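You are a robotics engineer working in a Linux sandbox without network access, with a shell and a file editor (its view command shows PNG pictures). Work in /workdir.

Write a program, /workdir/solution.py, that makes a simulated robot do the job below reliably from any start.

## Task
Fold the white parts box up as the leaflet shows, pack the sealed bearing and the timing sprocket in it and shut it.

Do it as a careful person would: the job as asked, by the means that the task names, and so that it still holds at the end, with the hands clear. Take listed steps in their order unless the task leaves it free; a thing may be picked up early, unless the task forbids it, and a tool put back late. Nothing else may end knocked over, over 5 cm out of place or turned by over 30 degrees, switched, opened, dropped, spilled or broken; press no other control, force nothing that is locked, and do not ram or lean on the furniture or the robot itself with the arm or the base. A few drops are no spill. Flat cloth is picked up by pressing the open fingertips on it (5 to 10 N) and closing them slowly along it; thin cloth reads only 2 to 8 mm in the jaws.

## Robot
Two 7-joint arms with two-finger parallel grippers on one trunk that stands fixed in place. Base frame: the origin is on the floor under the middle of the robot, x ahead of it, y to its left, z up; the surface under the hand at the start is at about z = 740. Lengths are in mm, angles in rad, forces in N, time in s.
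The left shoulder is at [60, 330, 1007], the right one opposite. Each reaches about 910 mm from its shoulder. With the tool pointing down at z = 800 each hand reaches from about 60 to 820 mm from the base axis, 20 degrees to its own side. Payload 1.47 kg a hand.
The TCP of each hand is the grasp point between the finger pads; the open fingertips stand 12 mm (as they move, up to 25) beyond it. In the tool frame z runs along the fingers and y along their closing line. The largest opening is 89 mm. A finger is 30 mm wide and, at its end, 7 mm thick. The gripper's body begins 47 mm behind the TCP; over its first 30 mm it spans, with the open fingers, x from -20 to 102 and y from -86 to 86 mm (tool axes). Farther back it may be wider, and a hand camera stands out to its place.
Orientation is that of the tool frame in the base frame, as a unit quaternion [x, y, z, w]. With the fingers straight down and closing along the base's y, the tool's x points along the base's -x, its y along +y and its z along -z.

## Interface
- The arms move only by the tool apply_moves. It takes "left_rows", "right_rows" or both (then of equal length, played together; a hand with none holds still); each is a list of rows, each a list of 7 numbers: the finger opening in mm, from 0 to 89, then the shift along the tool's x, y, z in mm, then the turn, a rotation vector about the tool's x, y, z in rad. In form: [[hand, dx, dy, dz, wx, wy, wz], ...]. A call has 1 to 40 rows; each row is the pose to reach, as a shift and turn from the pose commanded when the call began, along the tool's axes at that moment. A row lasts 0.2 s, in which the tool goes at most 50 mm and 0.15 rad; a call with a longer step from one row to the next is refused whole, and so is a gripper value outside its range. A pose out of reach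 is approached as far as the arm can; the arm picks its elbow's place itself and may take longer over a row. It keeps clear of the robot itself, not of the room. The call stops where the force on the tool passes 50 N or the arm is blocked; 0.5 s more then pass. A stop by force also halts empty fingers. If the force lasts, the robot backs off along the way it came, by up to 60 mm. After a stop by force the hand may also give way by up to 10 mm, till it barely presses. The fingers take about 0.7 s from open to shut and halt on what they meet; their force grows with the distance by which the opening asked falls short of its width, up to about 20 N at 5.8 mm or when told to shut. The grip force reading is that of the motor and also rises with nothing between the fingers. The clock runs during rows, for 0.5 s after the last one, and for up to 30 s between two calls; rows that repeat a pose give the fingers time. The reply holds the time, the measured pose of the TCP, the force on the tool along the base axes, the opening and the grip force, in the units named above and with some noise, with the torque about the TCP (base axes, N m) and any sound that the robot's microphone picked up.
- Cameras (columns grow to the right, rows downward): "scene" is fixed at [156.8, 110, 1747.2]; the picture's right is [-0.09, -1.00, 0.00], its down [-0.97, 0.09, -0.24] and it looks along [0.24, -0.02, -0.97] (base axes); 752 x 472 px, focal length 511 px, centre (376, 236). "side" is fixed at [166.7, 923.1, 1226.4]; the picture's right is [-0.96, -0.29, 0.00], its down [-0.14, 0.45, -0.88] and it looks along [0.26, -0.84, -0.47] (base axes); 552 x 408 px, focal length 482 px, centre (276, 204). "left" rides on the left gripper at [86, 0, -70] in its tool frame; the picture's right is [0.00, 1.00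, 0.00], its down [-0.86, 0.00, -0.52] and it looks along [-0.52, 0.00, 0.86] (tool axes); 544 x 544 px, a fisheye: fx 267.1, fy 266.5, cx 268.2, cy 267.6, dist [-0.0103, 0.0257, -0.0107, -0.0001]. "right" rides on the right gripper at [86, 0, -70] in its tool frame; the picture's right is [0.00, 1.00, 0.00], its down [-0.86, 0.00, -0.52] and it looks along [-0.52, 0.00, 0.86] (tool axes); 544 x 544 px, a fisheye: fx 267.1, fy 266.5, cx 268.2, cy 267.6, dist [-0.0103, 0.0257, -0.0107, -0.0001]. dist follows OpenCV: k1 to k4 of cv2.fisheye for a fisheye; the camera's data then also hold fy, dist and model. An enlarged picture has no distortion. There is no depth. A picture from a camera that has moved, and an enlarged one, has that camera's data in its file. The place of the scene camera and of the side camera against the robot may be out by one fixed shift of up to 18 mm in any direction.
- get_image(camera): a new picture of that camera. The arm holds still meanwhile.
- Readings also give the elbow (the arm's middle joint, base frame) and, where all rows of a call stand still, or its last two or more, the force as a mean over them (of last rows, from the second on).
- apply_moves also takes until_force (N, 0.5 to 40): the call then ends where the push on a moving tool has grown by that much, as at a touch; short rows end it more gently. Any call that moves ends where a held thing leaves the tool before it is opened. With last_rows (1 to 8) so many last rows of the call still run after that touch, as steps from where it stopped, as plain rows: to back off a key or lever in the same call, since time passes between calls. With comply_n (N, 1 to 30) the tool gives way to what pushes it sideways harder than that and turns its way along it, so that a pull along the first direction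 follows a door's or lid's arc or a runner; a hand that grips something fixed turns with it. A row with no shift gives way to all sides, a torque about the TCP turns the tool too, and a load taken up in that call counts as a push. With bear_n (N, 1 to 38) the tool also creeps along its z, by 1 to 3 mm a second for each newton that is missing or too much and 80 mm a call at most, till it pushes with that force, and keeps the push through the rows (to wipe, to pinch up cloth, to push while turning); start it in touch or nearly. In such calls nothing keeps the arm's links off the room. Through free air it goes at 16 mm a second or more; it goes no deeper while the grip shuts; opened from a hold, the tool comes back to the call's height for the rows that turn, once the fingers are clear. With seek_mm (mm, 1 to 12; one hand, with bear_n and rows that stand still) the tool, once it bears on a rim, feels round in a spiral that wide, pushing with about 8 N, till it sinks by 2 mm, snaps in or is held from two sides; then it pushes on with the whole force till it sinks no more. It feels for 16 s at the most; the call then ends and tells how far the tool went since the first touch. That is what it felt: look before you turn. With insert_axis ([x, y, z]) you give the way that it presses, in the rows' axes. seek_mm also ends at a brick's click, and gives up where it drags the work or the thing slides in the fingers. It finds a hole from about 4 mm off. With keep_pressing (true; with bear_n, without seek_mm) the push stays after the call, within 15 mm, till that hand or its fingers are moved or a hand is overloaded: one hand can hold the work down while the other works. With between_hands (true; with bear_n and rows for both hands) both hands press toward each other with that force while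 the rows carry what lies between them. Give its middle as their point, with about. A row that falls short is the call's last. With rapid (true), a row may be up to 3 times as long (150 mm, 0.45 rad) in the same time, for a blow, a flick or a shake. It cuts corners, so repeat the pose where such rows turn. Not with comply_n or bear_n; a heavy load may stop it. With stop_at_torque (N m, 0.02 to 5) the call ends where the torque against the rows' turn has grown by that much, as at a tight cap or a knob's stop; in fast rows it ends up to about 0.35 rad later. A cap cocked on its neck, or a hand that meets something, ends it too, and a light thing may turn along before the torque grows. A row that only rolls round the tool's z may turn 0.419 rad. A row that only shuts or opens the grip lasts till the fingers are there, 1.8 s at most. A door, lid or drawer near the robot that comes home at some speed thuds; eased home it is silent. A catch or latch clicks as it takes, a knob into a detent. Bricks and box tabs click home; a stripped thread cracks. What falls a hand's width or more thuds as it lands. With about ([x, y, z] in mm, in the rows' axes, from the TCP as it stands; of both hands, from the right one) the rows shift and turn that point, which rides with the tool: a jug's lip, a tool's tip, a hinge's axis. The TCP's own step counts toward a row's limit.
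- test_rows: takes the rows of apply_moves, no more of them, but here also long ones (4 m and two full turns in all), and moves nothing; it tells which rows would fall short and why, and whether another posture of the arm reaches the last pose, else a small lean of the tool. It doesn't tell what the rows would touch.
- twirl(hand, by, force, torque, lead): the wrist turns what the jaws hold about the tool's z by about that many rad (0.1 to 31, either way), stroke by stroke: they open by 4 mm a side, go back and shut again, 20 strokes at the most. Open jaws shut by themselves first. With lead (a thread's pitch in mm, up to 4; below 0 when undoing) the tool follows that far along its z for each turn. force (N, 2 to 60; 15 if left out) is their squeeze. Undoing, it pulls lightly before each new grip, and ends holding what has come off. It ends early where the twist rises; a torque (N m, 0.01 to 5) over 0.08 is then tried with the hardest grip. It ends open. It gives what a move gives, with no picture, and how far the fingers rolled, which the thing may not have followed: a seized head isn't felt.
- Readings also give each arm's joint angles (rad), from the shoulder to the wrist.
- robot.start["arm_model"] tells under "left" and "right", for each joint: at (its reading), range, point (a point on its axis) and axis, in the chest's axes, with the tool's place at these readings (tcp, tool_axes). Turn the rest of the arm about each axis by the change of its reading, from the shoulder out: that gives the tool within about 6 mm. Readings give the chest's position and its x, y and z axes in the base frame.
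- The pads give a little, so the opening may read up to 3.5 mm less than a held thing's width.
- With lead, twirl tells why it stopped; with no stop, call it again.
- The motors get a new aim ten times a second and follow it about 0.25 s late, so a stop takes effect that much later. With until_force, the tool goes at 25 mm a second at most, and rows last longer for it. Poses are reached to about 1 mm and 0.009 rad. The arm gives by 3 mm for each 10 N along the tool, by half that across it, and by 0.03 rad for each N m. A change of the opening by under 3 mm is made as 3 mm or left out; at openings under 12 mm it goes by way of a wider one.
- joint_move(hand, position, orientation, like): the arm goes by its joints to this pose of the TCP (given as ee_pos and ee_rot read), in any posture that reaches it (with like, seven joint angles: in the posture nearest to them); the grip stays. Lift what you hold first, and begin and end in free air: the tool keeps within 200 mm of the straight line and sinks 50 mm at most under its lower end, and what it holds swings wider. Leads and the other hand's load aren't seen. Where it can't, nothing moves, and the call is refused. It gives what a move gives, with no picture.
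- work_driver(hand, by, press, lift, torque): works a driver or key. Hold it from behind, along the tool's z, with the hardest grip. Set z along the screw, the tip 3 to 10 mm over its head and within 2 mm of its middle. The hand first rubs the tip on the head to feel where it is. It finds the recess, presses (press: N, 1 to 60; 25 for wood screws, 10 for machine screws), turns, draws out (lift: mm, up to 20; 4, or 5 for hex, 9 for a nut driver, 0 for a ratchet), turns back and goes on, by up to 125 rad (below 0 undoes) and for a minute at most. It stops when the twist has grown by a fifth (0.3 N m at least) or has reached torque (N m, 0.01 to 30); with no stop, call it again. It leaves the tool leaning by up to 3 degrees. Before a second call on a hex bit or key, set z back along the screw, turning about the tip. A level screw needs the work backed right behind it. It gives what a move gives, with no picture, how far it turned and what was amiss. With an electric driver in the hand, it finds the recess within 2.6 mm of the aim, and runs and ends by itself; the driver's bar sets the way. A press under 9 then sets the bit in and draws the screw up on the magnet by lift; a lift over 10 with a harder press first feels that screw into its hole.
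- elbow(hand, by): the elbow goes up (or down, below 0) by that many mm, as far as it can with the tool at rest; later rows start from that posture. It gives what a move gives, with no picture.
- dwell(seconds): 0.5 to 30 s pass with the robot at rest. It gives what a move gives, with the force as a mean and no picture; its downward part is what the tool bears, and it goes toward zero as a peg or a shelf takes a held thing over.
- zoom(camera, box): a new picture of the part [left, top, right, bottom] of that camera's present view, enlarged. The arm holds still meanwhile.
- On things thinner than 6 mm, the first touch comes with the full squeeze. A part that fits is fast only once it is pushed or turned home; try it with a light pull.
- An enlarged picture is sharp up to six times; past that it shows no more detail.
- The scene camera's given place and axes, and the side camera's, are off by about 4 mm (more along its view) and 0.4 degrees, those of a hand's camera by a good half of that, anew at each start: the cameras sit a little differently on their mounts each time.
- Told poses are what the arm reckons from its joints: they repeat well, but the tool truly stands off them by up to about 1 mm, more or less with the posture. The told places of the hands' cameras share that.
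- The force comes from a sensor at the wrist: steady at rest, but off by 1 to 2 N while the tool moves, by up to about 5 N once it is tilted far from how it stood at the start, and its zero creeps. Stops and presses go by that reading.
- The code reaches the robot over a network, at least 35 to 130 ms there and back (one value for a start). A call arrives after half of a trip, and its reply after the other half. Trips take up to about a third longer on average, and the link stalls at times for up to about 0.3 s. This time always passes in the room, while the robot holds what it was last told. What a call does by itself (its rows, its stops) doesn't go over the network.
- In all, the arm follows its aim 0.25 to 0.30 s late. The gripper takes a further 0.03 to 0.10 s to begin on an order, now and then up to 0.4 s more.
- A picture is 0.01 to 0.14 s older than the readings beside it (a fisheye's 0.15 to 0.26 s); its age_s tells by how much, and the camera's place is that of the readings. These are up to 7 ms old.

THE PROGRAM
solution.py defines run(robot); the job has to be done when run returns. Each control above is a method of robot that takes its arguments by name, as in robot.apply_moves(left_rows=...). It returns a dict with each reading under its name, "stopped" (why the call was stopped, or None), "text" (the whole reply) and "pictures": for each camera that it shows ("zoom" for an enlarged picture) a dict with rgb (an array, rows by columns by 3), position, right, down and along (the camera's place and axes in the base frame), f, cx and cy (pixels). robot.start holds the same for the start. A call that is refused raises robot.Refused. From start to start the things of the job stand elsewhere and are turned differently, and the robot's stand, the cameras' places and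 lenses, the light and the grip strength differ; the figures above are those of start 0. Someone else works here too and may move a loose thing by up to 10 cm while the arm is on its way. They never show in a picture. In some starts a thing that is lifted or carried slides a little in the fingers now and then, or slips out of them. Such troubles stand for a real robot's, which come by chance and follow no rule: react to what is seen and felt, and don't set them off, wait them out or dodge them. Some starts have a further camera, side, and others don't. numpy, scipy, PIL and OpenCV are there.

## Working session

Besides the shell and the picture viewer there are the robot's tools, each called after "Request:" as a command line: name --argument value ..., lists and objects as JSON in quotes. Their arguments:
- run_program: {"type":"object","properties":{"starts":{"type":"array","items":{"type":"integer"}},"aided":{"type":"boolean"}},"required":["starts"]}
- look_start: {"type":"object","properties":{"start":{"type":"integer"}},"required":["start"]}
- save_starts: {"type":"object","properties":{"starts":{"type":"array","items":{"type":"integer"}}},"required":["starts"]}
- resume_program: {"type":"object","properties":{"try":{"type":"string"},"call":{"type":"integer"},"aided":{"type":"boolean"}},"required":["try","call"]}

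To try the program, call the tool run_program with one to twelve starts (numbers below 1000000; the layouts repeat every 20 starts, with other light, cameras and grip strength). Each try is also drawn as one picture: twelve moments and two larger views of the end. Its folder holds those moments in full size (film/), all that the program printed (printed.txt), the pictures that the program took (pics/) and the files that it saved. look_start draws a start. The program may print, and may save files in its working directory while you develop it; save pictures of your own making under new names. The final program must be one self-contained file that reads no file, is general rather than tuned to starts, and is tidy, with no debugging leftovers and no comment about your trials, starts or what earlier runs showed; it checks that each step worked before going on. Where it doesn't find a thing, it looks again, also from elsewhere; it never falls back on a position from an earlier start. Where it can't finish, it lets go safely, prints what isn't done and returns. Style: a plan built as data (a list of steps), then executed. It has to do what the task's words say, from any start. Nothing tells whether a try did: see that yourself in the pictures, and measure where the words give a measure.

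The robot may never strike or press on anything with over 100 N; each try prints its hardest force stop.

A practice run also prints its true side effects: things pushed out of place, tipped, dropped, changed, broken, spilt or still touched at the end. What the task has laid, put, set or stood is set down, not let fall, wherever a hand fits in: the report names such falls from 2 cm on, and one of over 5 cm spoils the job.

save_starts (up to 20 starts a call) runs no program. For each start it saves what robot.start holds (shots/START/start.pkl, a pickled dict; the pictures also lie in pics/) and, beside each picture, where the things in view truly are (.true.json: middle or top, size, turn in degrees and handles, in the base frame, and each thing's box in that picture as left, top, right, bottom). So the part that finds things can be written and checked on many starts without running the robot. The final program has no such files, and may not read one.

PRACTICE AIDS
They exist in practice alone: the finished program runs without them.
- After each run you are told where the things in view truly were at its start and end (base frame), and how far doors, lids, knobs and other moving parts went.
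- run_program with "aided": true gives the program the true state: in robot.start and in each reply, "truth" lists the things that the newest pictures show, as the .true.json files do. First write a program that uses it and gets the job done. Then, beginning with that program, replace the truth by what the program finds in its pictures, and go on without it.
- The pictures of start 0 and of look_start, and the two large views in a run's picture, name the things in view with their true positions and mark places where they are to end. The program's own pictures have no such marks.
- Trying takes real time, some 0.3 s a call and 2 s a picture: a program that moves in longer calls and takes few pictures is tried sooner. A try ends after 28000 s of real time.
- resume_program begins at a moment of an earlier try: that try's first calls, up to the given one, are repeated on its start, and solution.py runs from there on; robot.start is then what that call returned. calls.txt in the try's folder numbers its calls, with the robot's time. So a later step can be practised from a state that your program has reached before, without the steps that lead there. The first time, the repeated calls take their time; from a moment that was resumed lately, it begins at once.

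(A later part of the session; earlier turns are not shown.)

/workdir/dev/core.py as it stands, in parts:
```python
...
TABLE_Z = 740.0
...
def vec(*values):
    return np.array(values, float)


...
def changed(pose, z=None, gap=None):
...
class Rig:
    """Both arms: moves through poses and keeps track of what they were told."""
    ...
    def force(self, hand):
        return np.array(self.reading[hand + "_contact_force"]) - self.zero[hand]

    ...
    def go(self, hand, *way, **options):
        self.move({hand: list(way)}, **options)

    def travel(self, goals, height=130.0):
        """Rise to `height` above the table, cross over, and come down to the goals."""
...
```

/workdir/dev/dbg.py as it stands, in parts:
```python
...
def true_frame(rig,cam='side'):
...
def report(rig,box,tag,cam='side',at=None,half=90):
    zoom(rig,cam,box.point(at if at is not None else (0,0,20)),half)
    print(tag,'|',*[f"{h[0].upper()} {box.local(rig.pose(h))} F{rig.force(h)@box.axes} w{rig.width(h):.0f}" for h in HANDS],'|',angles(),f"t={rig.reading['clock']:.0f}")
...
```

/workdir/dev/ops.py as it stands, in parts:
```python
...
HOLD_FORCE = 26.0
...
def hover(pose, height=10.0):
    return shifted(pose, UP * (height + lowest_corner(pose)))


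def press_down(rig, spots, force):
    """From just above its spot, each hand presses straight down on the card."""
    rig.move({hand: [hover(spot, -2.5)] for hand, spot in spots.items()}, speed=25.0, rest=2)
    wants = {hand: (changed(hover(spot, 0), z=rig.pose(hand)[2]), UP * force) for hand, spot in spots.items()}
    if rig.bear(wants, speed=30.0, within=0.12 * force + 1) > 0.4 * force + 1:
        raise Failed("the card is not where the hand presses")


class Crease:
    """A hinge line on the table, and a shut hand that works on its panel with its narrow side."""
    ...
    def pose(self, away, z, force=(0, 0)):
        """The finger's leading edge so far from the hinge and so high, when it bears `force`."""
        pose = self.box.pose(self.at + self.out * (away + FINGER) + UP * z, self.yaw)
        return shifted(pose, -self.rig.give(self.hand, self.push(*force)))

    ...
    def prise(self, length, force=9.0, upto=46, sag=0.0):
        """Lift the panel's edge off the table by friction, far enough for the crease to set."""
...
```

```bash
cd /workdir/dev; cat ops.py dbg.py mk; for f in x1.py x2.py x3.py x4.py x5.py; do echo "#### $f"; cat $f; done
```

```text
CARD = 3.0
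HOLD_FORCE = 26.0


def lowest_corner(pose):
    """How far the lowest corner of the shut fingers lies under the middle of their end."""
    return np.abs(orientation(pose)[2, :2]) @ [FINGER, 4.6]


def hover(pose, height=10.0):
    return shifted(pose, UP * (height + lowest_corner(pose)))


def press_down(rig, spots, force):
    """From just above its spot, each hand presses straight down on the card."""
    rig.move({hand: [hover(spot, -2.5)] for hand, spot in spots.items()}, speed=25.0, rest=2)
    wants = {hand: (changed(hover(spot, 0), z=rig.pose(hand)[2]), UP * force) for hand, spot in spots.items()}
    if rig.bear(wants, speed=30.0, within=0.12 * force + 1) > 0.4 * force + 1:
        raise Failed("the card is not where the hand presses")


class Crease:
    """A hinge line on the table, and a shut hand that works on its panel with its narrow side."""

    def __init__(self, rig, box, hand, yaw, at, out):
        self.rig, self.box, self.hand, self.yaw = rig, box, hand, yaw
        self.at, self.out = vec(*at, 0), vec(*out, 0)

    def pose(self, away, z, force=(0, 0)):
        """The finger's leading edge so far from the hinge and so high, when it bears `force`."""
        pose = self.box.pose(self.at + self.out * (away + FINGER) + UP * z, self.yaw)
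        return shifted(pose, -self.rig.give(self.hand, self.push(*force)))

    def push(self, outward, upward):
        return self.box.axes @ self.out * outward + UP * upward

    def where(self):
        offset = self.box.local(self.rig.pose(self.hand)) - self.at
        return offset @ self.out - FINGER, offset[2]

    def felt(self):
        force = self.rig.force(self.hand) @ self.box.axes
        return force @ self.out, force[2]

    def bite(self, edge, floor, force):
        """With the fingertips on the table, push against the card's edge."""
        self.rig.go(self.hand, self.pose(edge + 2, floor - 0.3), speed=20.0)
        self.rig.bear({self.hand: (self.pose(edge, floor), self.push(force, 2.0))}, speed=8.0, within=1.2)
        return self.where()[0]

    def prise(self, length, force=9.0, upto=46, sag=0.0):
        """Lift the panel's edge off the table by friction, far enough for the crease to set."""
        rig, hand = self.rig, self.hand
        rig.go(hand, self.pose(length + 5, -3), speed=25.0, rest=2)
        floor = self.where()[1]
        edge = self.bite(length, floor, 0.75 * force)
        print('  bite1', np.array(self.where()), np.array(self.felt()), floor)
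        rig.go(hand, shifted(rig.aim[hand], UP * 5), speed=3.0)
        rig.go(hand, self.pose(edge + 2, floor + 3.5), speed=10.0)
        edge = self.bite(edge, floor, force)
        print('  bite2', np.array(self.where()), np.array(self.felt()))
        start = rig.aim[hand]

        def arc(degrees):
            angle = np.radians(degrees)
            reach = length - sag * min(1, degrees / 20) ** 2
            return shifted(start, self.push(reach * np.cos(angle) - length, reach * np.sin(angle) + min(2, degrees / 2)))
        rig.go(hand, *map(arc, np.degrees(np.arange(1, 11) / length)), *map(arc, np.linspace(630 / length, upto, 20)), speed=30.0, rest=2)
        print('  lift', np.array(self.where()), np.array(self.felt()))
        return edge, floor, self.felt()[0] > 2.5

    def fold_over(self, length, floor, degrees, force=4.5):
        """Push the raised panel up and over, then let it spring back gently."""
        def arc(degrees):
            angle, reach = np.radians(degrees), length - 13
            cos, sin = np.cos(angle), np.sin(angle)
            bear = (force * sin, -force * cos * (degrees > 90))
            if degrees <= 90:
                return self.pose(length * cos + 1.5 * sin, max(floor + 3, 1.5 + length * sin - 13), bear)
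            return self.pose(reach * cos + 1.5 * sin, 1.5 + reach * sin - 1.5 * cos, bear)
        way = [arc(angle) for angle in np.linspace(20, degrees, 24)]
        self.rig.go(self.hand, *way, speed=50.0, rest=2)
        print('  over', np.array(self.where()), np.array(self.felt()))
        return way


def let_up(rig, hands, height):
    """Take the load off without dragging, then rise."""
    rig.move({hand: [shifted(rig.pose(hand), UP * 4)] for hand in hands}, speed=40.0)
    rig.move({hand: [changed(rig.aim[hand], z=TABLE_Z + height)] for hand in hands})

np.set_printoptions(precision=1, suppress=True, linewidth=220)
TRUTH={}; FRESH=set(); PICS={}; LOG={}
_note=Rig.note; _init=Rig.__init__; _check=Rig.check; _str=Rig.straighten
def note(s,r):
    for l in r.get('text','').split('\n'):
        if l and not l.startswith(('clock','left_','right_','chest','left joints','right joints','taken')) and 'as was asked' not in l and 'f, cx and cy' not in l: print('  MSG',l[:200])
    PICS.update(r.get('pictures') or {})
    tr=r.get('truth')
    if tr and r.get('pictures'):
        if isinstance(tr,dict): tr=tr['things']
        FRESH.clear()
        for t in tr:
            n=t['name'].replace('white parts box','').strip() or 'box'
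            TRUTH[n]=t; FRESH.add(n)
    return _note(s,r)
def save(s):
    LOG[s.reading['clock']]=({h:v.tolist() for h,v in s.aim.items()},{h:v.tolist() for h,v in s.zero.items()})
    open('state.txt','w').write(repr(LOG))
    with open('data.txt','a') as f: f.write(repr([(h,s.reading[h+'_joint angles'],tcp_of(s.aim[h]).tolist(),orientation(s.aim[h]).tolist(),s.reading[h+'_ee_pos'],s.reading[h+'_ee_rot'],s.force(h).tolist(),s.reading[h+'_torque']) for h in HANDS])+'\n')
def init(s,robot):
    _init(s,robot); s.note(robot.start)
    if robot.start['clock']>0 and 'RESUME' in globals():
        a,z=list(RESUME.values())[0]
        s.aim={h:np.array(v) for h,v in a.items()}; s.zero={h:np.array(v) for h,v in z.items()}
def check(s,r,hands):
    try: _check(s,r,hands)
    except Failed:
        for h in HANDS: print('  FAIL',h,s.pose(h),s.force(h),np.array(s.reading[h+'_joint angles']))
        raise
    finally: save(s)
def straighten(s,h,p): _str(s,h,p); save(s)
Rig.note=note; Rig.__init__=init; Rig.check=check; Rig.straighten=straighten
def project(pic,P):
    d=P-np.array(pic['position']); x=d@pic['right']; y=d@pic['down']; z=d@pic['along']
    if pic.get('model')=='fisheye':
        r=np.hypot(x,y); t=np.arctan2(r,z); k=pic['dist']
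        td=t*(1+k[0]*t**2+k[1]*t**4+k[2]*t**6+k[3]*t**8)/np.maximum(r,1e-9)
        return np.stack([pic['f']*x*td+pic['cx'],pic['fy']*y*td+pic['cy']],-1)
    return np.stack([pic['f']*x/z+pic['cx'],pic.get('fy',pic['f'])*y/z+pic['cy']],-1)
def img(rig,c): return rig.note(rig.robot.get_image(camera=c))
def zoom(rig,c,p,half):
    if c not in PICS or c in HANDS: img(rig,c)
    u=project(PICS[c],np.array([p],float))[0]
    return rig.note(rig.robot.zoom(camera=c,box=[int(u[0]-half),int(u[1]-half*.7),int(u[0]+half),int(u[1]+half*.7)]))
SHORT={'left side':'S-','right side':'S+','left front ear':'Ef-','right front ear':'Ef+','left back ear':'Eb-','right back ear':'Eb+','front wall':'F','wall top':'T','inner wall':'I','back wall':'B','lid':'L','left lid wing':'W-','right lid wing':'W+','lid flap':'P'}
def angles():
    b=TRUTH['box']
    return ' '.join(f"{k}{'=' if n in FRESH else '?'}{TRUTH[n]['now']:.0f}" for n,k in SHORT.items() if n in TRUTH and abs(TRUTH[n]['now'])>.6)+f" box{b['centre']},{b['yaw']},t{b['tilt']}"
def true_frame(rig,cam='side'):
    img(rig,cam)
    if 'box' not in FRESH: img(rig,'scene')
    T=TRUTH; yaw=T['box']['yaw']
    n=[(k,p) for k,p in {'front wall':(0,-91.5),'back wall':(0,91.5),'left side':(-86.5,0),'right side':(86.5,0)}.items() if k in FRESH]
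    ax=[np.degrees(np.arctan2(T[k]['axis'][1],T[k]['axis'][0])) for k,_ in n]
    ax=[(a-yaw+45)%90-45+yaw for a in ax]; yaw=np.mean(ax+[yaw])
    o=np.mean([np.array(T[k]['pivot'][:2])-rot_z(yaw)[:2,:2]@p for k,p in n]+[T['box']['centre'][:2]],0)
    return Frame(*o,yaw)
def report(rig,box,tag,cam='side',at=None,half=90):
    zoom(rig,cam,box.point(at if at is not None else (0,0,20)),half)
    print(tag,'|',*[f"{h[0].upper()} {box.local(rig.pose(h))} F{rig.force(h)@box.axes} w{rig.width(h):.0f}" for h in HANDS],'|',angles(),f"t={rig.reading['clock']:.0f}")
def joints(rig): print('  q',*[np.array(rig.reading[h+'_joint angles']) for h in HANDS])
#!/usr/bin/env python3
import sys,glob,os
os.chdir('/workdir/dev'); a=sys.argv[1:]; pre=''
if a[0]=='-r':
    d=glob.glob('/workdir/runs/%03d_*'%int(a[1]))[0]; c=int(a[2]); a=a[3:]
    t=float(open(d+'/calls.txt').read().split('\n')[c-1].split()[1])
    st=eval(open(glob.glob(d+'/**/state.txt',recursive=True)[0]).read())
    k=max(x for x in st if x<=t+.06); pre='RESUME=%r\n'%{k:st[k]}; print(d,'call',c,t,'state',k)
open('../solution.py','w').write(pre+''.join(open(f).read() for f in a))
#### x1.py
def home(rig):
    rig.move({h:[vec(420,y,1040,0,0,0,0)] for h,y in (('left',200),('right',-200))}) if False else None
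    for h,y in (('left',200),('right',-200)): rig.straighten(h,vec(420,y,1020,0,0,0,0))
def drag(rig,box,goal):
    sp={'right':((0,-30,3),-90-180,(0,-15)),'left':((0,200,3),270,(0,15))}
    sp={'right':((0,-30,3),-90,(0,-15)),'left':((0,220,3),90,(0,15))}
    sp={'right':((0,-30,3),-30,(0,-10)),'left':((0,220,3),30,(0,10))}
    spots={h:box.pose(*a) for h,a in sp.items()}
    rig.travel({h:hover(p) for h,p in spots.items()})
    press_down(rig,spots,8)
    a=dict(rig.aim); way={h:[] for h in HANDS}
    n=int(max(np.linalg.norm(goal.pose(*sp[h])[:3]-spots[h][:3]) for h in HANDS)/8)+1
    for t in np.linspace(0,1,n+1)[1:]:
        f=Frame(*(box.origin+(goal.origin-box.origin)*t)[:2],box.yaw+(goal.yaw-box.yaw)*t)
        for h in HANDS: way[h].append(a[h]+f.pose(*sp[h])-spots[h])
    rig.move(way,speed=50,rest=2)
    report(rig,goal,'dragged')
    rig.move({h:[shifted(rig.aim[h],UP*20)] for h in HANDS},speed=50)
def side(rig,box,s):
    c=Crease(rig,box,'right',0,(86.5*s,0),(s,0))
    rig.travel({'right':c.pose(57,8)},height=75)
    for i in range(2):
        edge,floor,ok=c.prise(52); report(rig,box,'prised')
        rig.go('right',c.pose(edge+4,c.where()[1]),c.pose(edge+4,floor+3),speed=50)
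        if ok: break
    report(rig,box,'rest')
    c.at=c.at+[edge*s-52*s,-25,0]
    way=c.fold_over(52,floor,138); report(rig,box,'over')
    rig.go('right',*way[:11:-2],speed=80); rig.go('right',changed(rig.aim['right'],z=820),speed=80); report(rig,box,'rest')
def run(robot):
    rig=Rig(robot); home(rig); joints(rig)
    box=true_frame(rig); drag(rig,box,Frame(455,0,0)); joints(rig)
    box=true_frame(rig); print(box.origin,box.yaw)
    spot=box.pose((0,35,3),270,(0,28))
    rig.travel({'left':hover(spot),'right':box.pose((-160,0,100),0)},height=80)
    press_down(rig,{'left':spot},HOLD_FORCE); joints(rig)
    side(rig,box,-1); joints(rig)
    rig.go('right',box.pose((-60,-90,85),0),box.pose((160,-90,85),0),box.pose((160,0,85),0))
    side(rig,box,1); joints(rig)
    rig.go('left',changed(rig.pose('left'),z=830),speed=60)
    report(rig,box,'end')
#### x2.py
def grip(rig,h,gap,rest=5):
    rig.go(h,changed(rig.aim[h],gap=gap),rest=rest)
def ear(rig,box,s,e,top=172):
    H,W=('left','right') if e<0 else ('right','left')
    hp=box.pose((86.5*s,-e*42,28),-e*270,(0,-e*20),gap=56)
    def arc(d):
        a=np.radians(d); u=vec(-s*np.sin(a),e*np.cos(a),0); n=vec(s*np.cos(a),e*np.sin(a),0)
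        return box.pose(vec(86.5*s,88.3*e,22)+38*u+n*(1.5+np.abs(n)@[15,10,0]),0)
    rig.travel({H:hp,W:changed(arc(-12),z=TABLE_Z+85)},height=85)
    grip(rig,H,0); report(rig,box,'pinch')
    rig.go(W,arc(-12),speed=100)
    way=[arc(d) for d in np.linspace(-6,top,30)]
    rig.go(W,*way,speed=60,rest=2); report(rig,box,'ear')
    rig.go(W,*way[:13:-2],speed=100)
    rig.go(W,changed(rig.aim[W],z=TABLE_Z+85))
    grip(rig,H,56); rig.go(H,changed(rig.aim[H],z=TABLE_Z+85)); report(rig,box,'rest'); joints(rig)
def run(robot):
    rig=Rig(robot)
    for s,e in ((-1,-1),(1,-1),(1,1),(-1,1)):
        box=true_frame(rig); ear(rig,box,s,e)
#### x3.py
def run(robot):
    rig=Rig(robot)
    box=true_frame(rig)
    spot=box.pose((0,15,3),270,(0,15))
    c=Crease(rig,box,'right',-270,(0,-91.5),(0,-1))
    rig.travel({'left':hover(spot),'right':c.pose(113,8)},height=85)
    press_down(rig,{'left':spot},HOLD_FORCE); joints(rig)
    edge,floor,ok=c.prise(107.8,force=6,upto=42,sag=3); report(rig,box,'prised',at=(0,-90,30))
    rig.go('right',c.pose(60,72),c.pose(40,80),c.pose(15,88),speed=40,rest=2); report(rig,box,'up',at=(0,-90,30))
    rig.go('right',c.pose(60,65),c.pose(90,55),speed=60)
    let_up(rig,['left'],85)
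    box=true_frame(rig); c.box=box
    ears=box.pose((0,88.3,50-finger_rise(89)),270,gap=89)
    rig.travel({'left':shifted(ears,UP*20)},height=85); report(rig,box,'above',at=(0,88,40))
    rig.go('left',ears,speed=25,rest=2); report(rig,box,'on ears',at=(0,88,40))
    rig.bear({'left':(rig.pose('left'),UP*9)}); report(rig,box,'pressed',at=(0,88,40))
    for a,z in ((60,62),(20,88),(-5,93),(-20,90),(-33,80),(-42,66),(-44,52),(-42,42)):
        rig.go('right',c.pose(a,z),speed=40,rest=2); report(rig,box,(a,z),at=(0,-90,40),half=70)
#### x4.py
def run(robot):
    rig=Rig(robot)
    box=true_frame(rig)
    c=Crease(rig,box,'right',-270,(0,-91.5),(0,-1))
    rep=lambda t:report(rig,box,t,at=(0,-90,40),half=70)
    rig.go('right',*[c.pose(a,z) for a,z in ((0,92),(-15,90),(-30,84),(-40,72),(-42,65))],speed=40,rest=2); rep('rolled')
    let_up(rig,['left'],85); rep('free')
    box=true_frame(rig); c.box=box
    rig.travel({'left':box.pose((0,88.3,58),270,gap=89)},height=85)
    for z in (34,28,23):
        rig.go('left',box.pose((0,88.3,z),270,gap=89),speed=25,rest=2); rep(z)
    for a,z in ((-43,55),(-43,45),(-41,36)):
        rig.go('right',c.pose(a,z),speed=30,rest=2); rep((a,z))
        if rig.force('right')[2]>15: break
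#### x5.py
def run(robot):
    rig=Rig(robot)
    box=true_frame(rig)
    c=Crease(rig,box,'right',-270,(0,-91.5),(0,-1))
    zoom(rig,'side',box.point((-70,-85,45)),22); zoom(rig,'scene',box.point((-70,-85,50)),22)
    rep=lambda t:report(rig,box,t,at=(-60,-85,40),half=30)
    for a,z in ((-43,38),(-43,30)):
        rig.go('right',c.pose(a,z),speed=30,rest=2); rep((a,z))
        if rig.force('right')[2]>32: break
```

```bash
cd /workdir; cat dev/mont.py; ls runs/026_start7 runs/026_start7/pics | head -50; cat runs/026_start7/printed.txt | cut -c1-400; python3 dev/mont.py 26 zoom 2 700
```

```text
import sys,glob
from PIL import Image, ImageDraw
def mont(fs,cols=2,w=None,out='/workdir/v/m.png'):
    ims=[Image.open(f).convert('RGB') for f in fs]
    if w: ims=[i.resize((w,int(i.height*w/i.width)),Image.LANCZOS) for i in ims]
    W=max(i.width for i in ims); H=max(i.height for i in ims)
    im=Image.new('RGB',(W*cols,H*((len(ims)+cols-1)//cols)))
    for k,i in enumerate(ims):
        ImageDraw.Draw(i).text((3,3),fs[k].split('/')[-1][:-4],fill=(255,255,0))
        im.paste(i,((k%cols)*W,(k//cols)*H))
    im.save(out)
if __name__=='__main__':
    # mont.py run(-1 = last) pattern cols width [slice]
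    runs=sorted(glob.glob('/workdir/runs/*'),key=lambda r:int(r.split('/')[-1].split('_')[0]))
    k=int(sys.argv[1]); r=runs[k] if k<0 else [x for x in runs if int(x.split('/')[-1].split('_')[0])==k][0]
    fs=sorted(sum([glob.glob(r+'/pics/*'+p+'*.png') for p in sys.argv[2].split(',')],[]))
    if len(sys.argv)>5: fs=eval('fs['+sys.argv[5]+']')
    print(r,[f.split('/')[-1] for f in fs])
    mont(fs,int(sys.argv[3]),int(sys.argv[4]) or None)
runs/026_start7:
calls.txt
data.txt
film
film.png
pics
printed.txt
solution.py
state.txt

runs/026_start7/pics:
210_zoom.json
210_zoom.png
211_side.json
211_side.png
212_zoom.json
212_zoom.png
213_scene.json
213_scene.png
214_zoom.json
214_zoom.png
216_zoom.json
216_zoom.png
(-43, 38) | L [ 2.4 87.6 26.3] F[ 0.8 -0.4  4.7] w91 R [  0.6 -62.8  54.5] F[-10.7  -8.   31.6] w0 | S-=87 S+=87 Ef-=103 Ef+=104 Eb-=90 Eb+=89 F=91 T=76 I=15 box[451.0, 8.0, 741.0],1.0,t0 t=287
  MSG stops so far: 1, the hardest at 53 N
  MSG stopped in row 4 (right hand): the force on the tool passed its limit at 53 N (the readings are from after the stop); the commanded pose is now the measured one
  FAIL left [453.4  95.5 767.  270.5  -0.6   0.1  89. ] [-1.5  0.2  4.7] [ 0.2  0.3  0.3  2.3 -0.1  0.6  2.2]
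  FAIL right [ 452.8  -53.6  795.  -269.6   -0.1    0.9    0. ] [-1.1 -1.7  4.1] [ 0.9  0.3 -0.3  2.2  0.1  0.7  2.1]
Traceback (most recent call last):
  File "solution.py", line 388, in run
    rig.go('right',c.pose(a,z),speed=30,rest=2); rep((a,z))
    ~~~~~~^^^^^^^^^^^^^^^^^^^^^^^^^^^^^^^^^^^^^
  File "solution.py", line 180, in go
    self.move({hand: list(way)}, **options)
    ~~~~~~~~~^^^^^^^^^^^^^^^^^^^^^^^^^^^^^^
  File "solution.py", line 166, in move
    self.check(reply, parts)
    ~~~~~~~~~~^^^^^^^^^^^^^^
  File "solution.py", line 254, in check
    try: _check(s,r,hands)
         ~~~~~~^^^^^^^^^^^
  File "solution.py", line 177, in check
    raise Failed(f"a move was cut short ({reply['stopped'] or 'out of reach'})")
<run_path>.Failed: a move was cut short (stopped in row 4 (right hand): the force on the tool passed its limit at 53 N (the readings are from after the stop); the commanded pose is now the measured one)
/workdir/runs/026_start7 ['210_zoom.png', '212_zoom.png', '214_zoom.png', '216_zoom.png']
```

View /workdir/v/leaf.png

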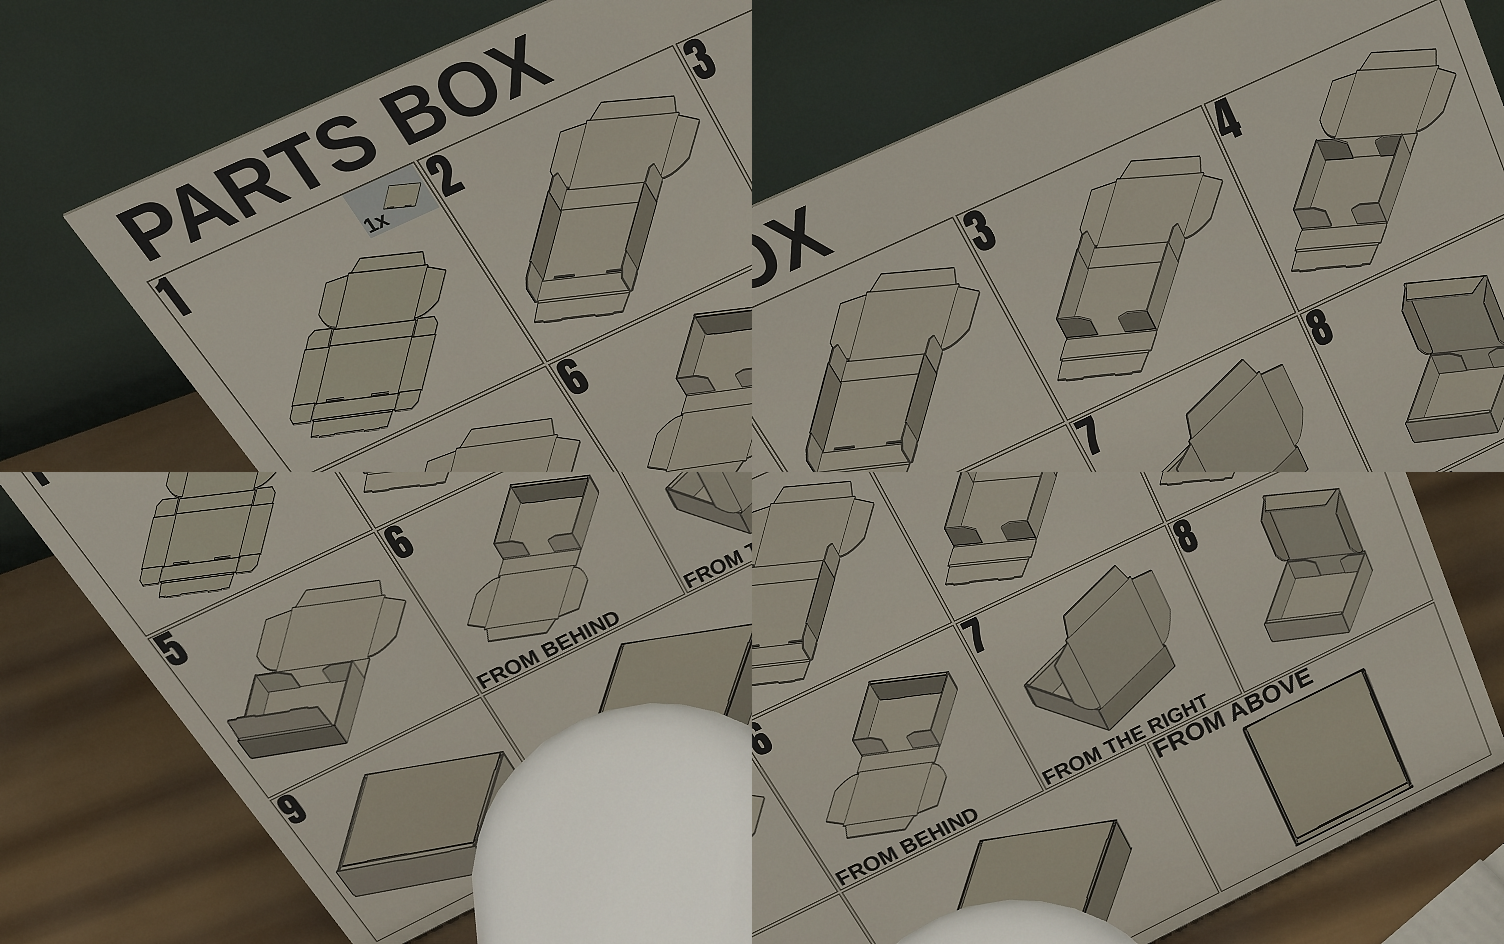

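View /workdir/v/m.png

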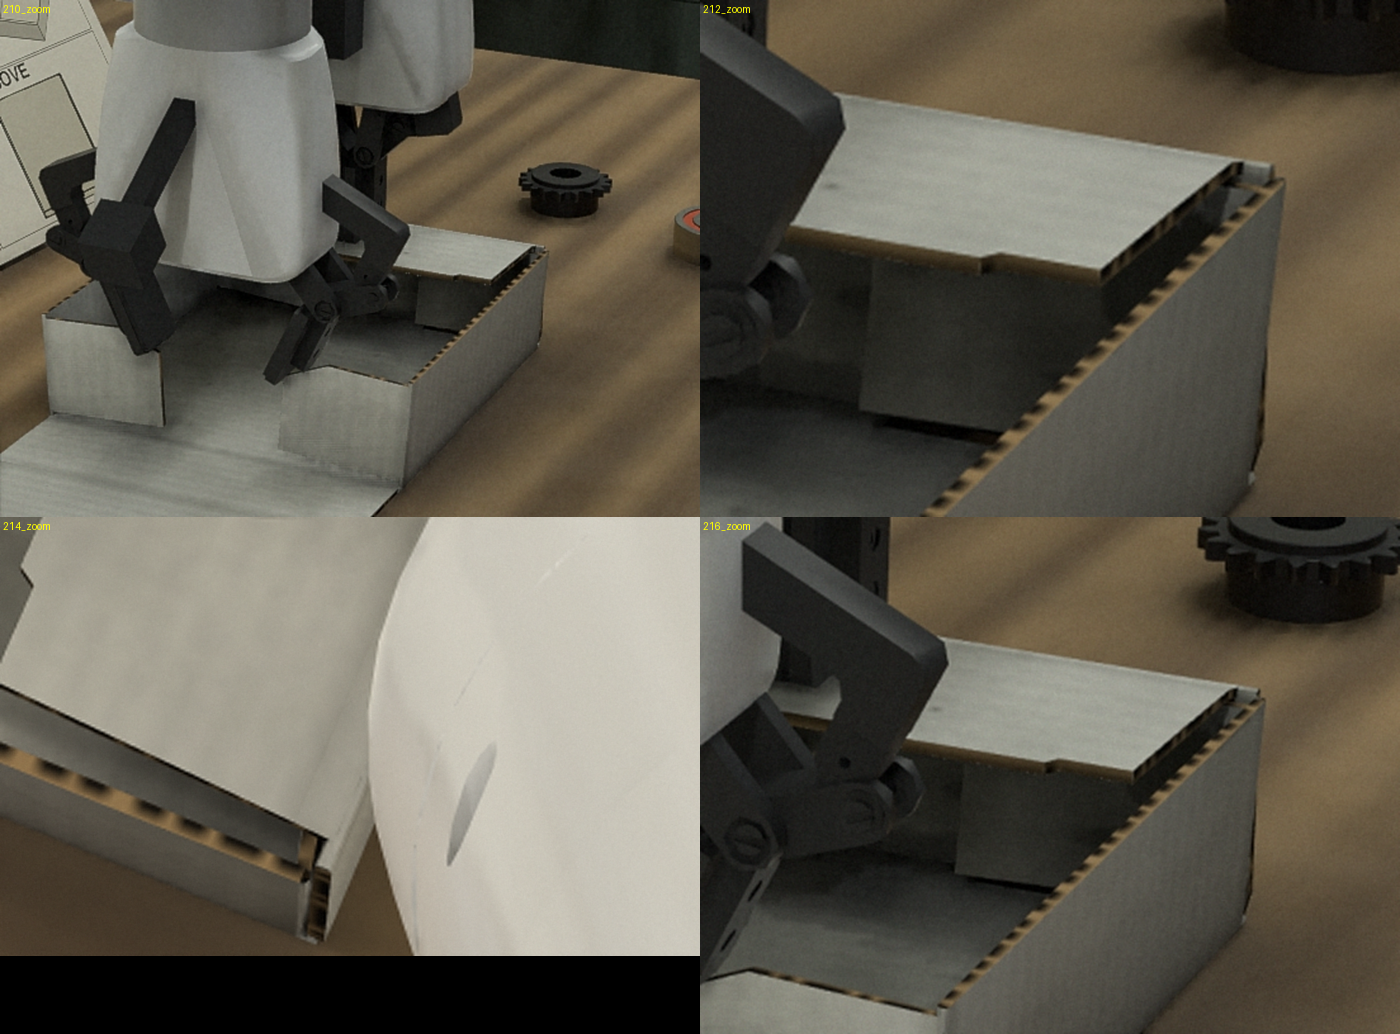

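```bash
cd /workdir/dev; cat > x6.py <<'EOF'
def grip(rig,h,gap,rest=5):
    rig.go(h,changed(rig.aim[h],gap=gap),rest=rest)
def ear(rig,box,s,e,top=172):
    H,W=('left','right') if e<0 else ('right','left')
    hp=box.pose((86.5*s,-e*42,28),-e*270,(0,-e*20),gap=56)
    def arc(d):
        a=np.radians(d); u=vec(-s*np.sin(a),e*np.cos(a),0); n=vec(s*np.cos(a),e*np.sin(a),0)
        return box.pose(vec(86.5*s,88.3*e,22)+38*u+n*(1.5+np.abs(n)@[15,10,0]),0)
    rig.travel({H:hp,W:changed(arc(-12),z=TABLE_Z+85)},height=85)
    grip(rig,H,0)
    rig.go(W,arc(-12),speed=100)
    way=[arc(d) for d in np.linspace(-6,top,30)]
    rig.go(W,*way,speed=60,rest=2)
    rig.go(W,*way[:13:-2],speed=100)
    rig.go(W,changed(rig.aim[W],z=TABLE_Z+85))
    grip(rig,H,56); rig.go(H,changed(rig.aim[H],z=TABLE_Z+85)); report(rig,box,'rest')
def run(robot):
    rig=Rig(robot)
    for s,e in ((-1,-1),(1,-1),(1,1),(-1,1)):
        box=true_frame(rig); ear(rig,box,s,e,120 if e<0 else 172)
    box=true_frame(rig)
    spot=box.pose((0,28,3),270,(0,17))
    c=Crease(rig,box,'right',-270,(0,-91.5),(0,-1))
    rig.travel({'left':hover(spot),'right':c.pose(113,8)},height=85)
    press_down(rig,{'left':spot},HOLD_FORCE)
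    rep=lambda t:report(rig,box,t,at=(0,-90,40),half=70)
    edge,floor,ok=c.prise(107.8,force=6,upto=42,sag=3); rep('prised')
    rig.go('right',c.pose(60,72),c.pose(40,80),c.pose(15,88),speed=40,rest=2); rep('up')
    for a,z in ((0,92),(-15,90),(-30,84),(-40,72),(-48,64),(-68,58),(-70,50),(-68,42)):
        rig.go('right',c.pose(a,z),speed=40,rest=2); rep((a,z))
        if rig.force('right')[2]>20: break
EOF
./mk -r 20 76 core.py dbg.py ops.py x6.py
```

```text
/workdir/runs/020_start7 call 76 133.8 state 133.8
```

Request:
resume_program --try "020_start7" --call 76 --aided true

```text
start 7: the program ran to its end; ended at 274 s after 81 calls; force stops 0; side effects: parts carton is still touched; parts carton inner is still touched; picture: runs/027_start7/film.png
truly, at the start (base frame, mm): white parts box middle [490.0, 57.0, 741.0], turned 1.0 degrees; sealed bearing middle [323.0, -253.0, 749.0], turned -153.0 degrees; white parts box inside top [489.0, 59.0, 743.0], turned 1.0 degrees; timing sprocket middle [423.0, -283.0, 750.0], turned 103.0 degrees; white parts box back wall middle [487.0, 174.0, 741.0], turned to -0.0 degrees (shut 90.0, open 0.0); white parts box left side middle [377.0, 54.0, 741.0], turned to 0.0 degrees (shut 90.0, open 0.0); white parts box left back ear middle [375.0, 171.0, 741.0], turned to 0.0 degrees (shut 90.0, open 0.0); white parts box right side middle [602.0, 60.0, 741.0], turned to 0.0 degrees (shut 90.0, open 0.0); white parts box right back ear middle [598.0, 176.0, 741.0], turned to 0.0 degrees (shut 90.0, open 0.0); white parts box front wall middle [493.0, -60.0, 741.0], turned to -0.0 degrees (shut 90.0, open 0.0); white parts box lid middle [484.0, 286.0, 741.0], turned to 0.0 degrees (shut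 90.0, open 0.0); white parts box left front ear middle [381.0, -64.0, 741.0], turned to -0.0 degrees (shut 90.0, open 0.0); white parts box left lid wing middle [382.0, 287.0, 741.0], turned to 0.0 degrees (shut 90.0, open 0.0); white parts box wall top middle [493.0, -89.0, 741.0], turned to -0.0 degrees (shut 90.0, open 0.0); white parts box right front ear middle [605.0, -58.0, 741.0], turned to -0.0 degrees (shut 90.0, open 0.0); white parts box right lid wing middle [585.0, 292.0, 741.0], turned to 0.0 degrees (shut 90.0, open 0.0)
truly, at the end (base frame, mm): white parts box middle [451.0, 11.0, 741.0], turned 1.0 degrees; sealed bearing middle [323.0, -253.0, 749.0], turned -153.0 degrees; white parts box inside top [451.0, 12.0, 743.0], turned 1.0 degrees; timing sprocket middle [423.0, -283.0, 750.0], turned 103.0 degrees; white parts box inner wall middle [451.0, -42.0, 799.0], turned to 32.5 degrees (shut 90.0, open 0.0); white parts box wall top middle [451.0, -70.0, 794.0], turned to 41.6 degrees (shut 90.0, open 0.0); white parts box front wall middle [452.0, -77.0, 767.0], turned to 99.6 degrees (shut 90.0, open 0.0); white parts box left back ear middle [384.0, 98.0, 774.0], turned to 89.2 degrees (shut 90.0, open 0.0); white parts box right back ear middle [516.0, 100.0, 774.0], turned to 89.6 degrees (shut 90.0, open 0.0); white parts box back wall middle [449.0, 128.0, 741.0], turned to 0.0 degrees (shut 90.0, open 0.0); white parts box right front ear middle [525.0, -56.0, 772.0], turned to 136.0 degrees (shut 90.0, open 0.0); white parts box left front ear middle [378.0, -58.0, 772.0], turned to 134.7 degrees (shut 90.0, open 0.0); white parts box left side middle [357.0, 10.0, 766.0], turned to 74.6 degrees (shut 90.0, open 0.0); white parts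 box right side middle [544.0, 12.0, 766.0], turned to 74.0 degrees (shut 90.0, open 0.0); white parts box lid middle [448.0, 240.0, 741.0], turned to -0.0 degrees (shut 90.0, open 0.0); white parts box left lid wing middle [346.0, 242.0, 742.0], turned to 0.0 degrees (shut 90.0, open 0.0)
truly, parts that move: white parts box back wall turns from 90 (shut) to 0 (open) degrees: -0 at the start, -0 to -0 on the way, 0 at the end; white parts box left side turns from 90 (shut) to 0 (open) degrees: 0 at the start, 0 to 89.9 on the way, 74.6 at the end; white parts box left back ear turns from 90 (shut) to 0 (open) degrees: 0 at the start, -1.2 to 169.8 on the way, 89.2 at the end; white parts box right side turns from 90 (shut) to 0 (open) degrees: 0 at the start, 0 to 90 on the way, 74 at the end; white parts box right back ear turns from 90 (shut) to 0 (open) degrees: 0 at the start, -1 to 170.9 on the way, 89.6 at the end; white parts box front wall turns from 90 (shut) to 0 (open) degrees: -0 at the start, -0 to 99.7 on the way, 99.6 at the end; white parts box lid turns from 90 (shut) to 0 (open) degrees: 0 at the start, 0 to 0 on the way, -0 at the end; white parts box left front ear turns from 90 (shut) to 0 (open) degrees: -0 at the start, -1.2 to 134.7 on the way, 134.7 at the end
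 | L [-86.   42.2  85.2] F[ 0.2  0.1 -0.5] w56 R [ -63.2 -123.1   84.9] F[ 0.3 -0.   0.5] w0 | S-=71 S+=71 Ef-=61 Ef+=-1 Eb-=-1 Eb+=-1 box[455.0, 10.0, 742.0],1.0,t0 t=156
rest | L [86.9 42.7 85.1] F[-0.  -0.1 -0.4] w56 R [  62.7 -122.4   84.9] F[0.1 0.2 0.3] w0 | S-=71 S+=72 Ef-=61 Ef+=62 Eb-=-1 Eb+=-1 box[454.0, 10.0, 742.0],0.0,t0 t=176
rest | L [ 49.2 103.1  84.7] F[-0.4  0.4  0. ] w0 R [ 86.  -42.4  84.7] F[0.  0.1 0.4] w56 | S-=70 S+=72 Ef-=61 Ef+=62 Eb-=-1 Eb+=90 box[452.0, 9.0, 742.0],0.0,t0 t=203
rest | L [-49.2 102.7  85.1] F[-0.2  0.2  0.2] w0 R [-86.8 -42.7  84.5] F[-0.2  0.1  0. ] w56 | S-=71 S+=72 Ef-=61 Ef+=62 Eb-=89 Eb+=90 box[452.0, 9.0, 742.0],1.0,t0 t=224
  bite1 [107.1   0. ] [4.3 2.5] 0.10000000000002274
  bite2 [106.9   0.1] [6.2 0.9]
  lift [75.  72.5] [3.9 1.6]
prised | L [-0.9 29.   7.4] F[ 1.8 -0.6 22.5] w0 R [  -1.3 -181.5   72.5] F[-0.1 -3.9  1.6] w0 | S-=71 S+=72 Ef-=61 Ef+=62 Eb-=89 Eb+=90 F=34 T=12 I=11 box[451.0, 10.0, 741.0],1.0,t0 t=260
up | L [-0.9 29.   7.3] F[ 1.8 -0.6 22.6] w0 R [  -0.  -121.9   88.2] F[ 0.1 -2.   1.3] w0 | S-=65 S+=66 Ef-=67 Ef+=68 Eb-=89 Eb+=90 F=49 T=51 I=14 box[451.0, 10.0, 741.0],1.0,t0 t=263
(0, 92) | L [-0.9 29.1  7.3] F[ 1.9 -0.6 22.6] w0 R [   0.1 -106.3   92.5] F[ 1.4 -1.3  1.8] w0 | S-=63 S+=64 Ef-=75 Ef+=75 Eb-=89 Eb+=90 F=62 T=46 I=12 box[451.0, 10.0, 741.0],1.0,t0 t=264
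(-15, 90) | L [-0.9 29.1  7.3] F[ 1.8 -0.6 22.5] w0 R [ -0.6 -92.   90.4] F[ 1. -1.  2.] w0 | S-=63 S+=64 Ef-=83 Ef+=82 Eb-=89 Eb+=90 F=70 T=48 I=12 box[451.0, 10.0, 741.0],1.0,t0 t=266
(-30, 84) | L [-0.9 29.1  7.3] F[ 1.9 -0.5 22.4] w0 R [ -0.6 -76.7  85. ] F[-0.1 -1.   3. ] w0 | S-=64 S+=65 Ef-=95 Ef+=94 Eb-=89 Eb+=90 F=79 T=50 I=14 box[451.0, 10.0, 741.0],1.0,t0 t=268
(-40, 72) | L [-0.9 29.   7.3] F[ 2.1 -0.6 22.6] w0 R [  0.5 -64.9  75.6] F[0.  0.7 6.3] w0 | S-=67 S+=68 Ef-=112 Ef+=111 Eb-=89 Eb+=90 F=89 T=51 I=15 box[451.0, 10.0, 741.0],1.0,t0 t=269
(-48, 64) | L [-0.9 29.   7.3] F[ 2.  -0.6 22.6] w0 R [  0.7 -55.9  68.4] F[-0.5  1.7  7.2] w0 | S-=71 S+=72 Ef-=126 Ef+=126 Eb-=89 Eb+=90 F=96 T=51 I=15 box[451.0, 10.0, 741.0],1.0,t0 t=270
(-68, 58) | L [-0.9 29.3  7.3] F[ 2.  -0.2 22.5] w0 R [  3.5 -41.1  65.1] F[ 0.7 -7.3 12.9] w0 | S-=74 S+=73 Ef-=133 Ef+=135 Eb-=89 Eb+=90 F=99 T=47 I=24 box[451.0, 10.0, 741.0],1.0,t0 t=272
(-70, 50) | L [-1.  29.4  7.3] F[ 2.2 -0.  22.3] w0 R [  3.3 -39.8  62. ] F[ -4.4 -11.9  23.9] w0 | S-=75 S+=74 Ef-=135 Ef+=136 Eb-=89 Eb+=90 F=100 T=42 I=32 box[451.0, 11.0, 741.0],1.0,t0 t=274
```

```bash
cd /workdir; python3 dev/mont.py -1 zoom 3 560 -9:; tail -3 runs/027_start7/calls.txt | cut -c1-150
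```

```text
/workdir/runs/027_start7 ['173_zoom.png', '175_zoom.png', '177_zoom.png', '179_zoom.png', '181_zoom.png', '183_zoom.png', '185_zoom.png', '187_zoom.png', '189_zoom.png']
155 272.1 s zoom
156 273.5 s apply_moves
157 273.5 s zoom
```

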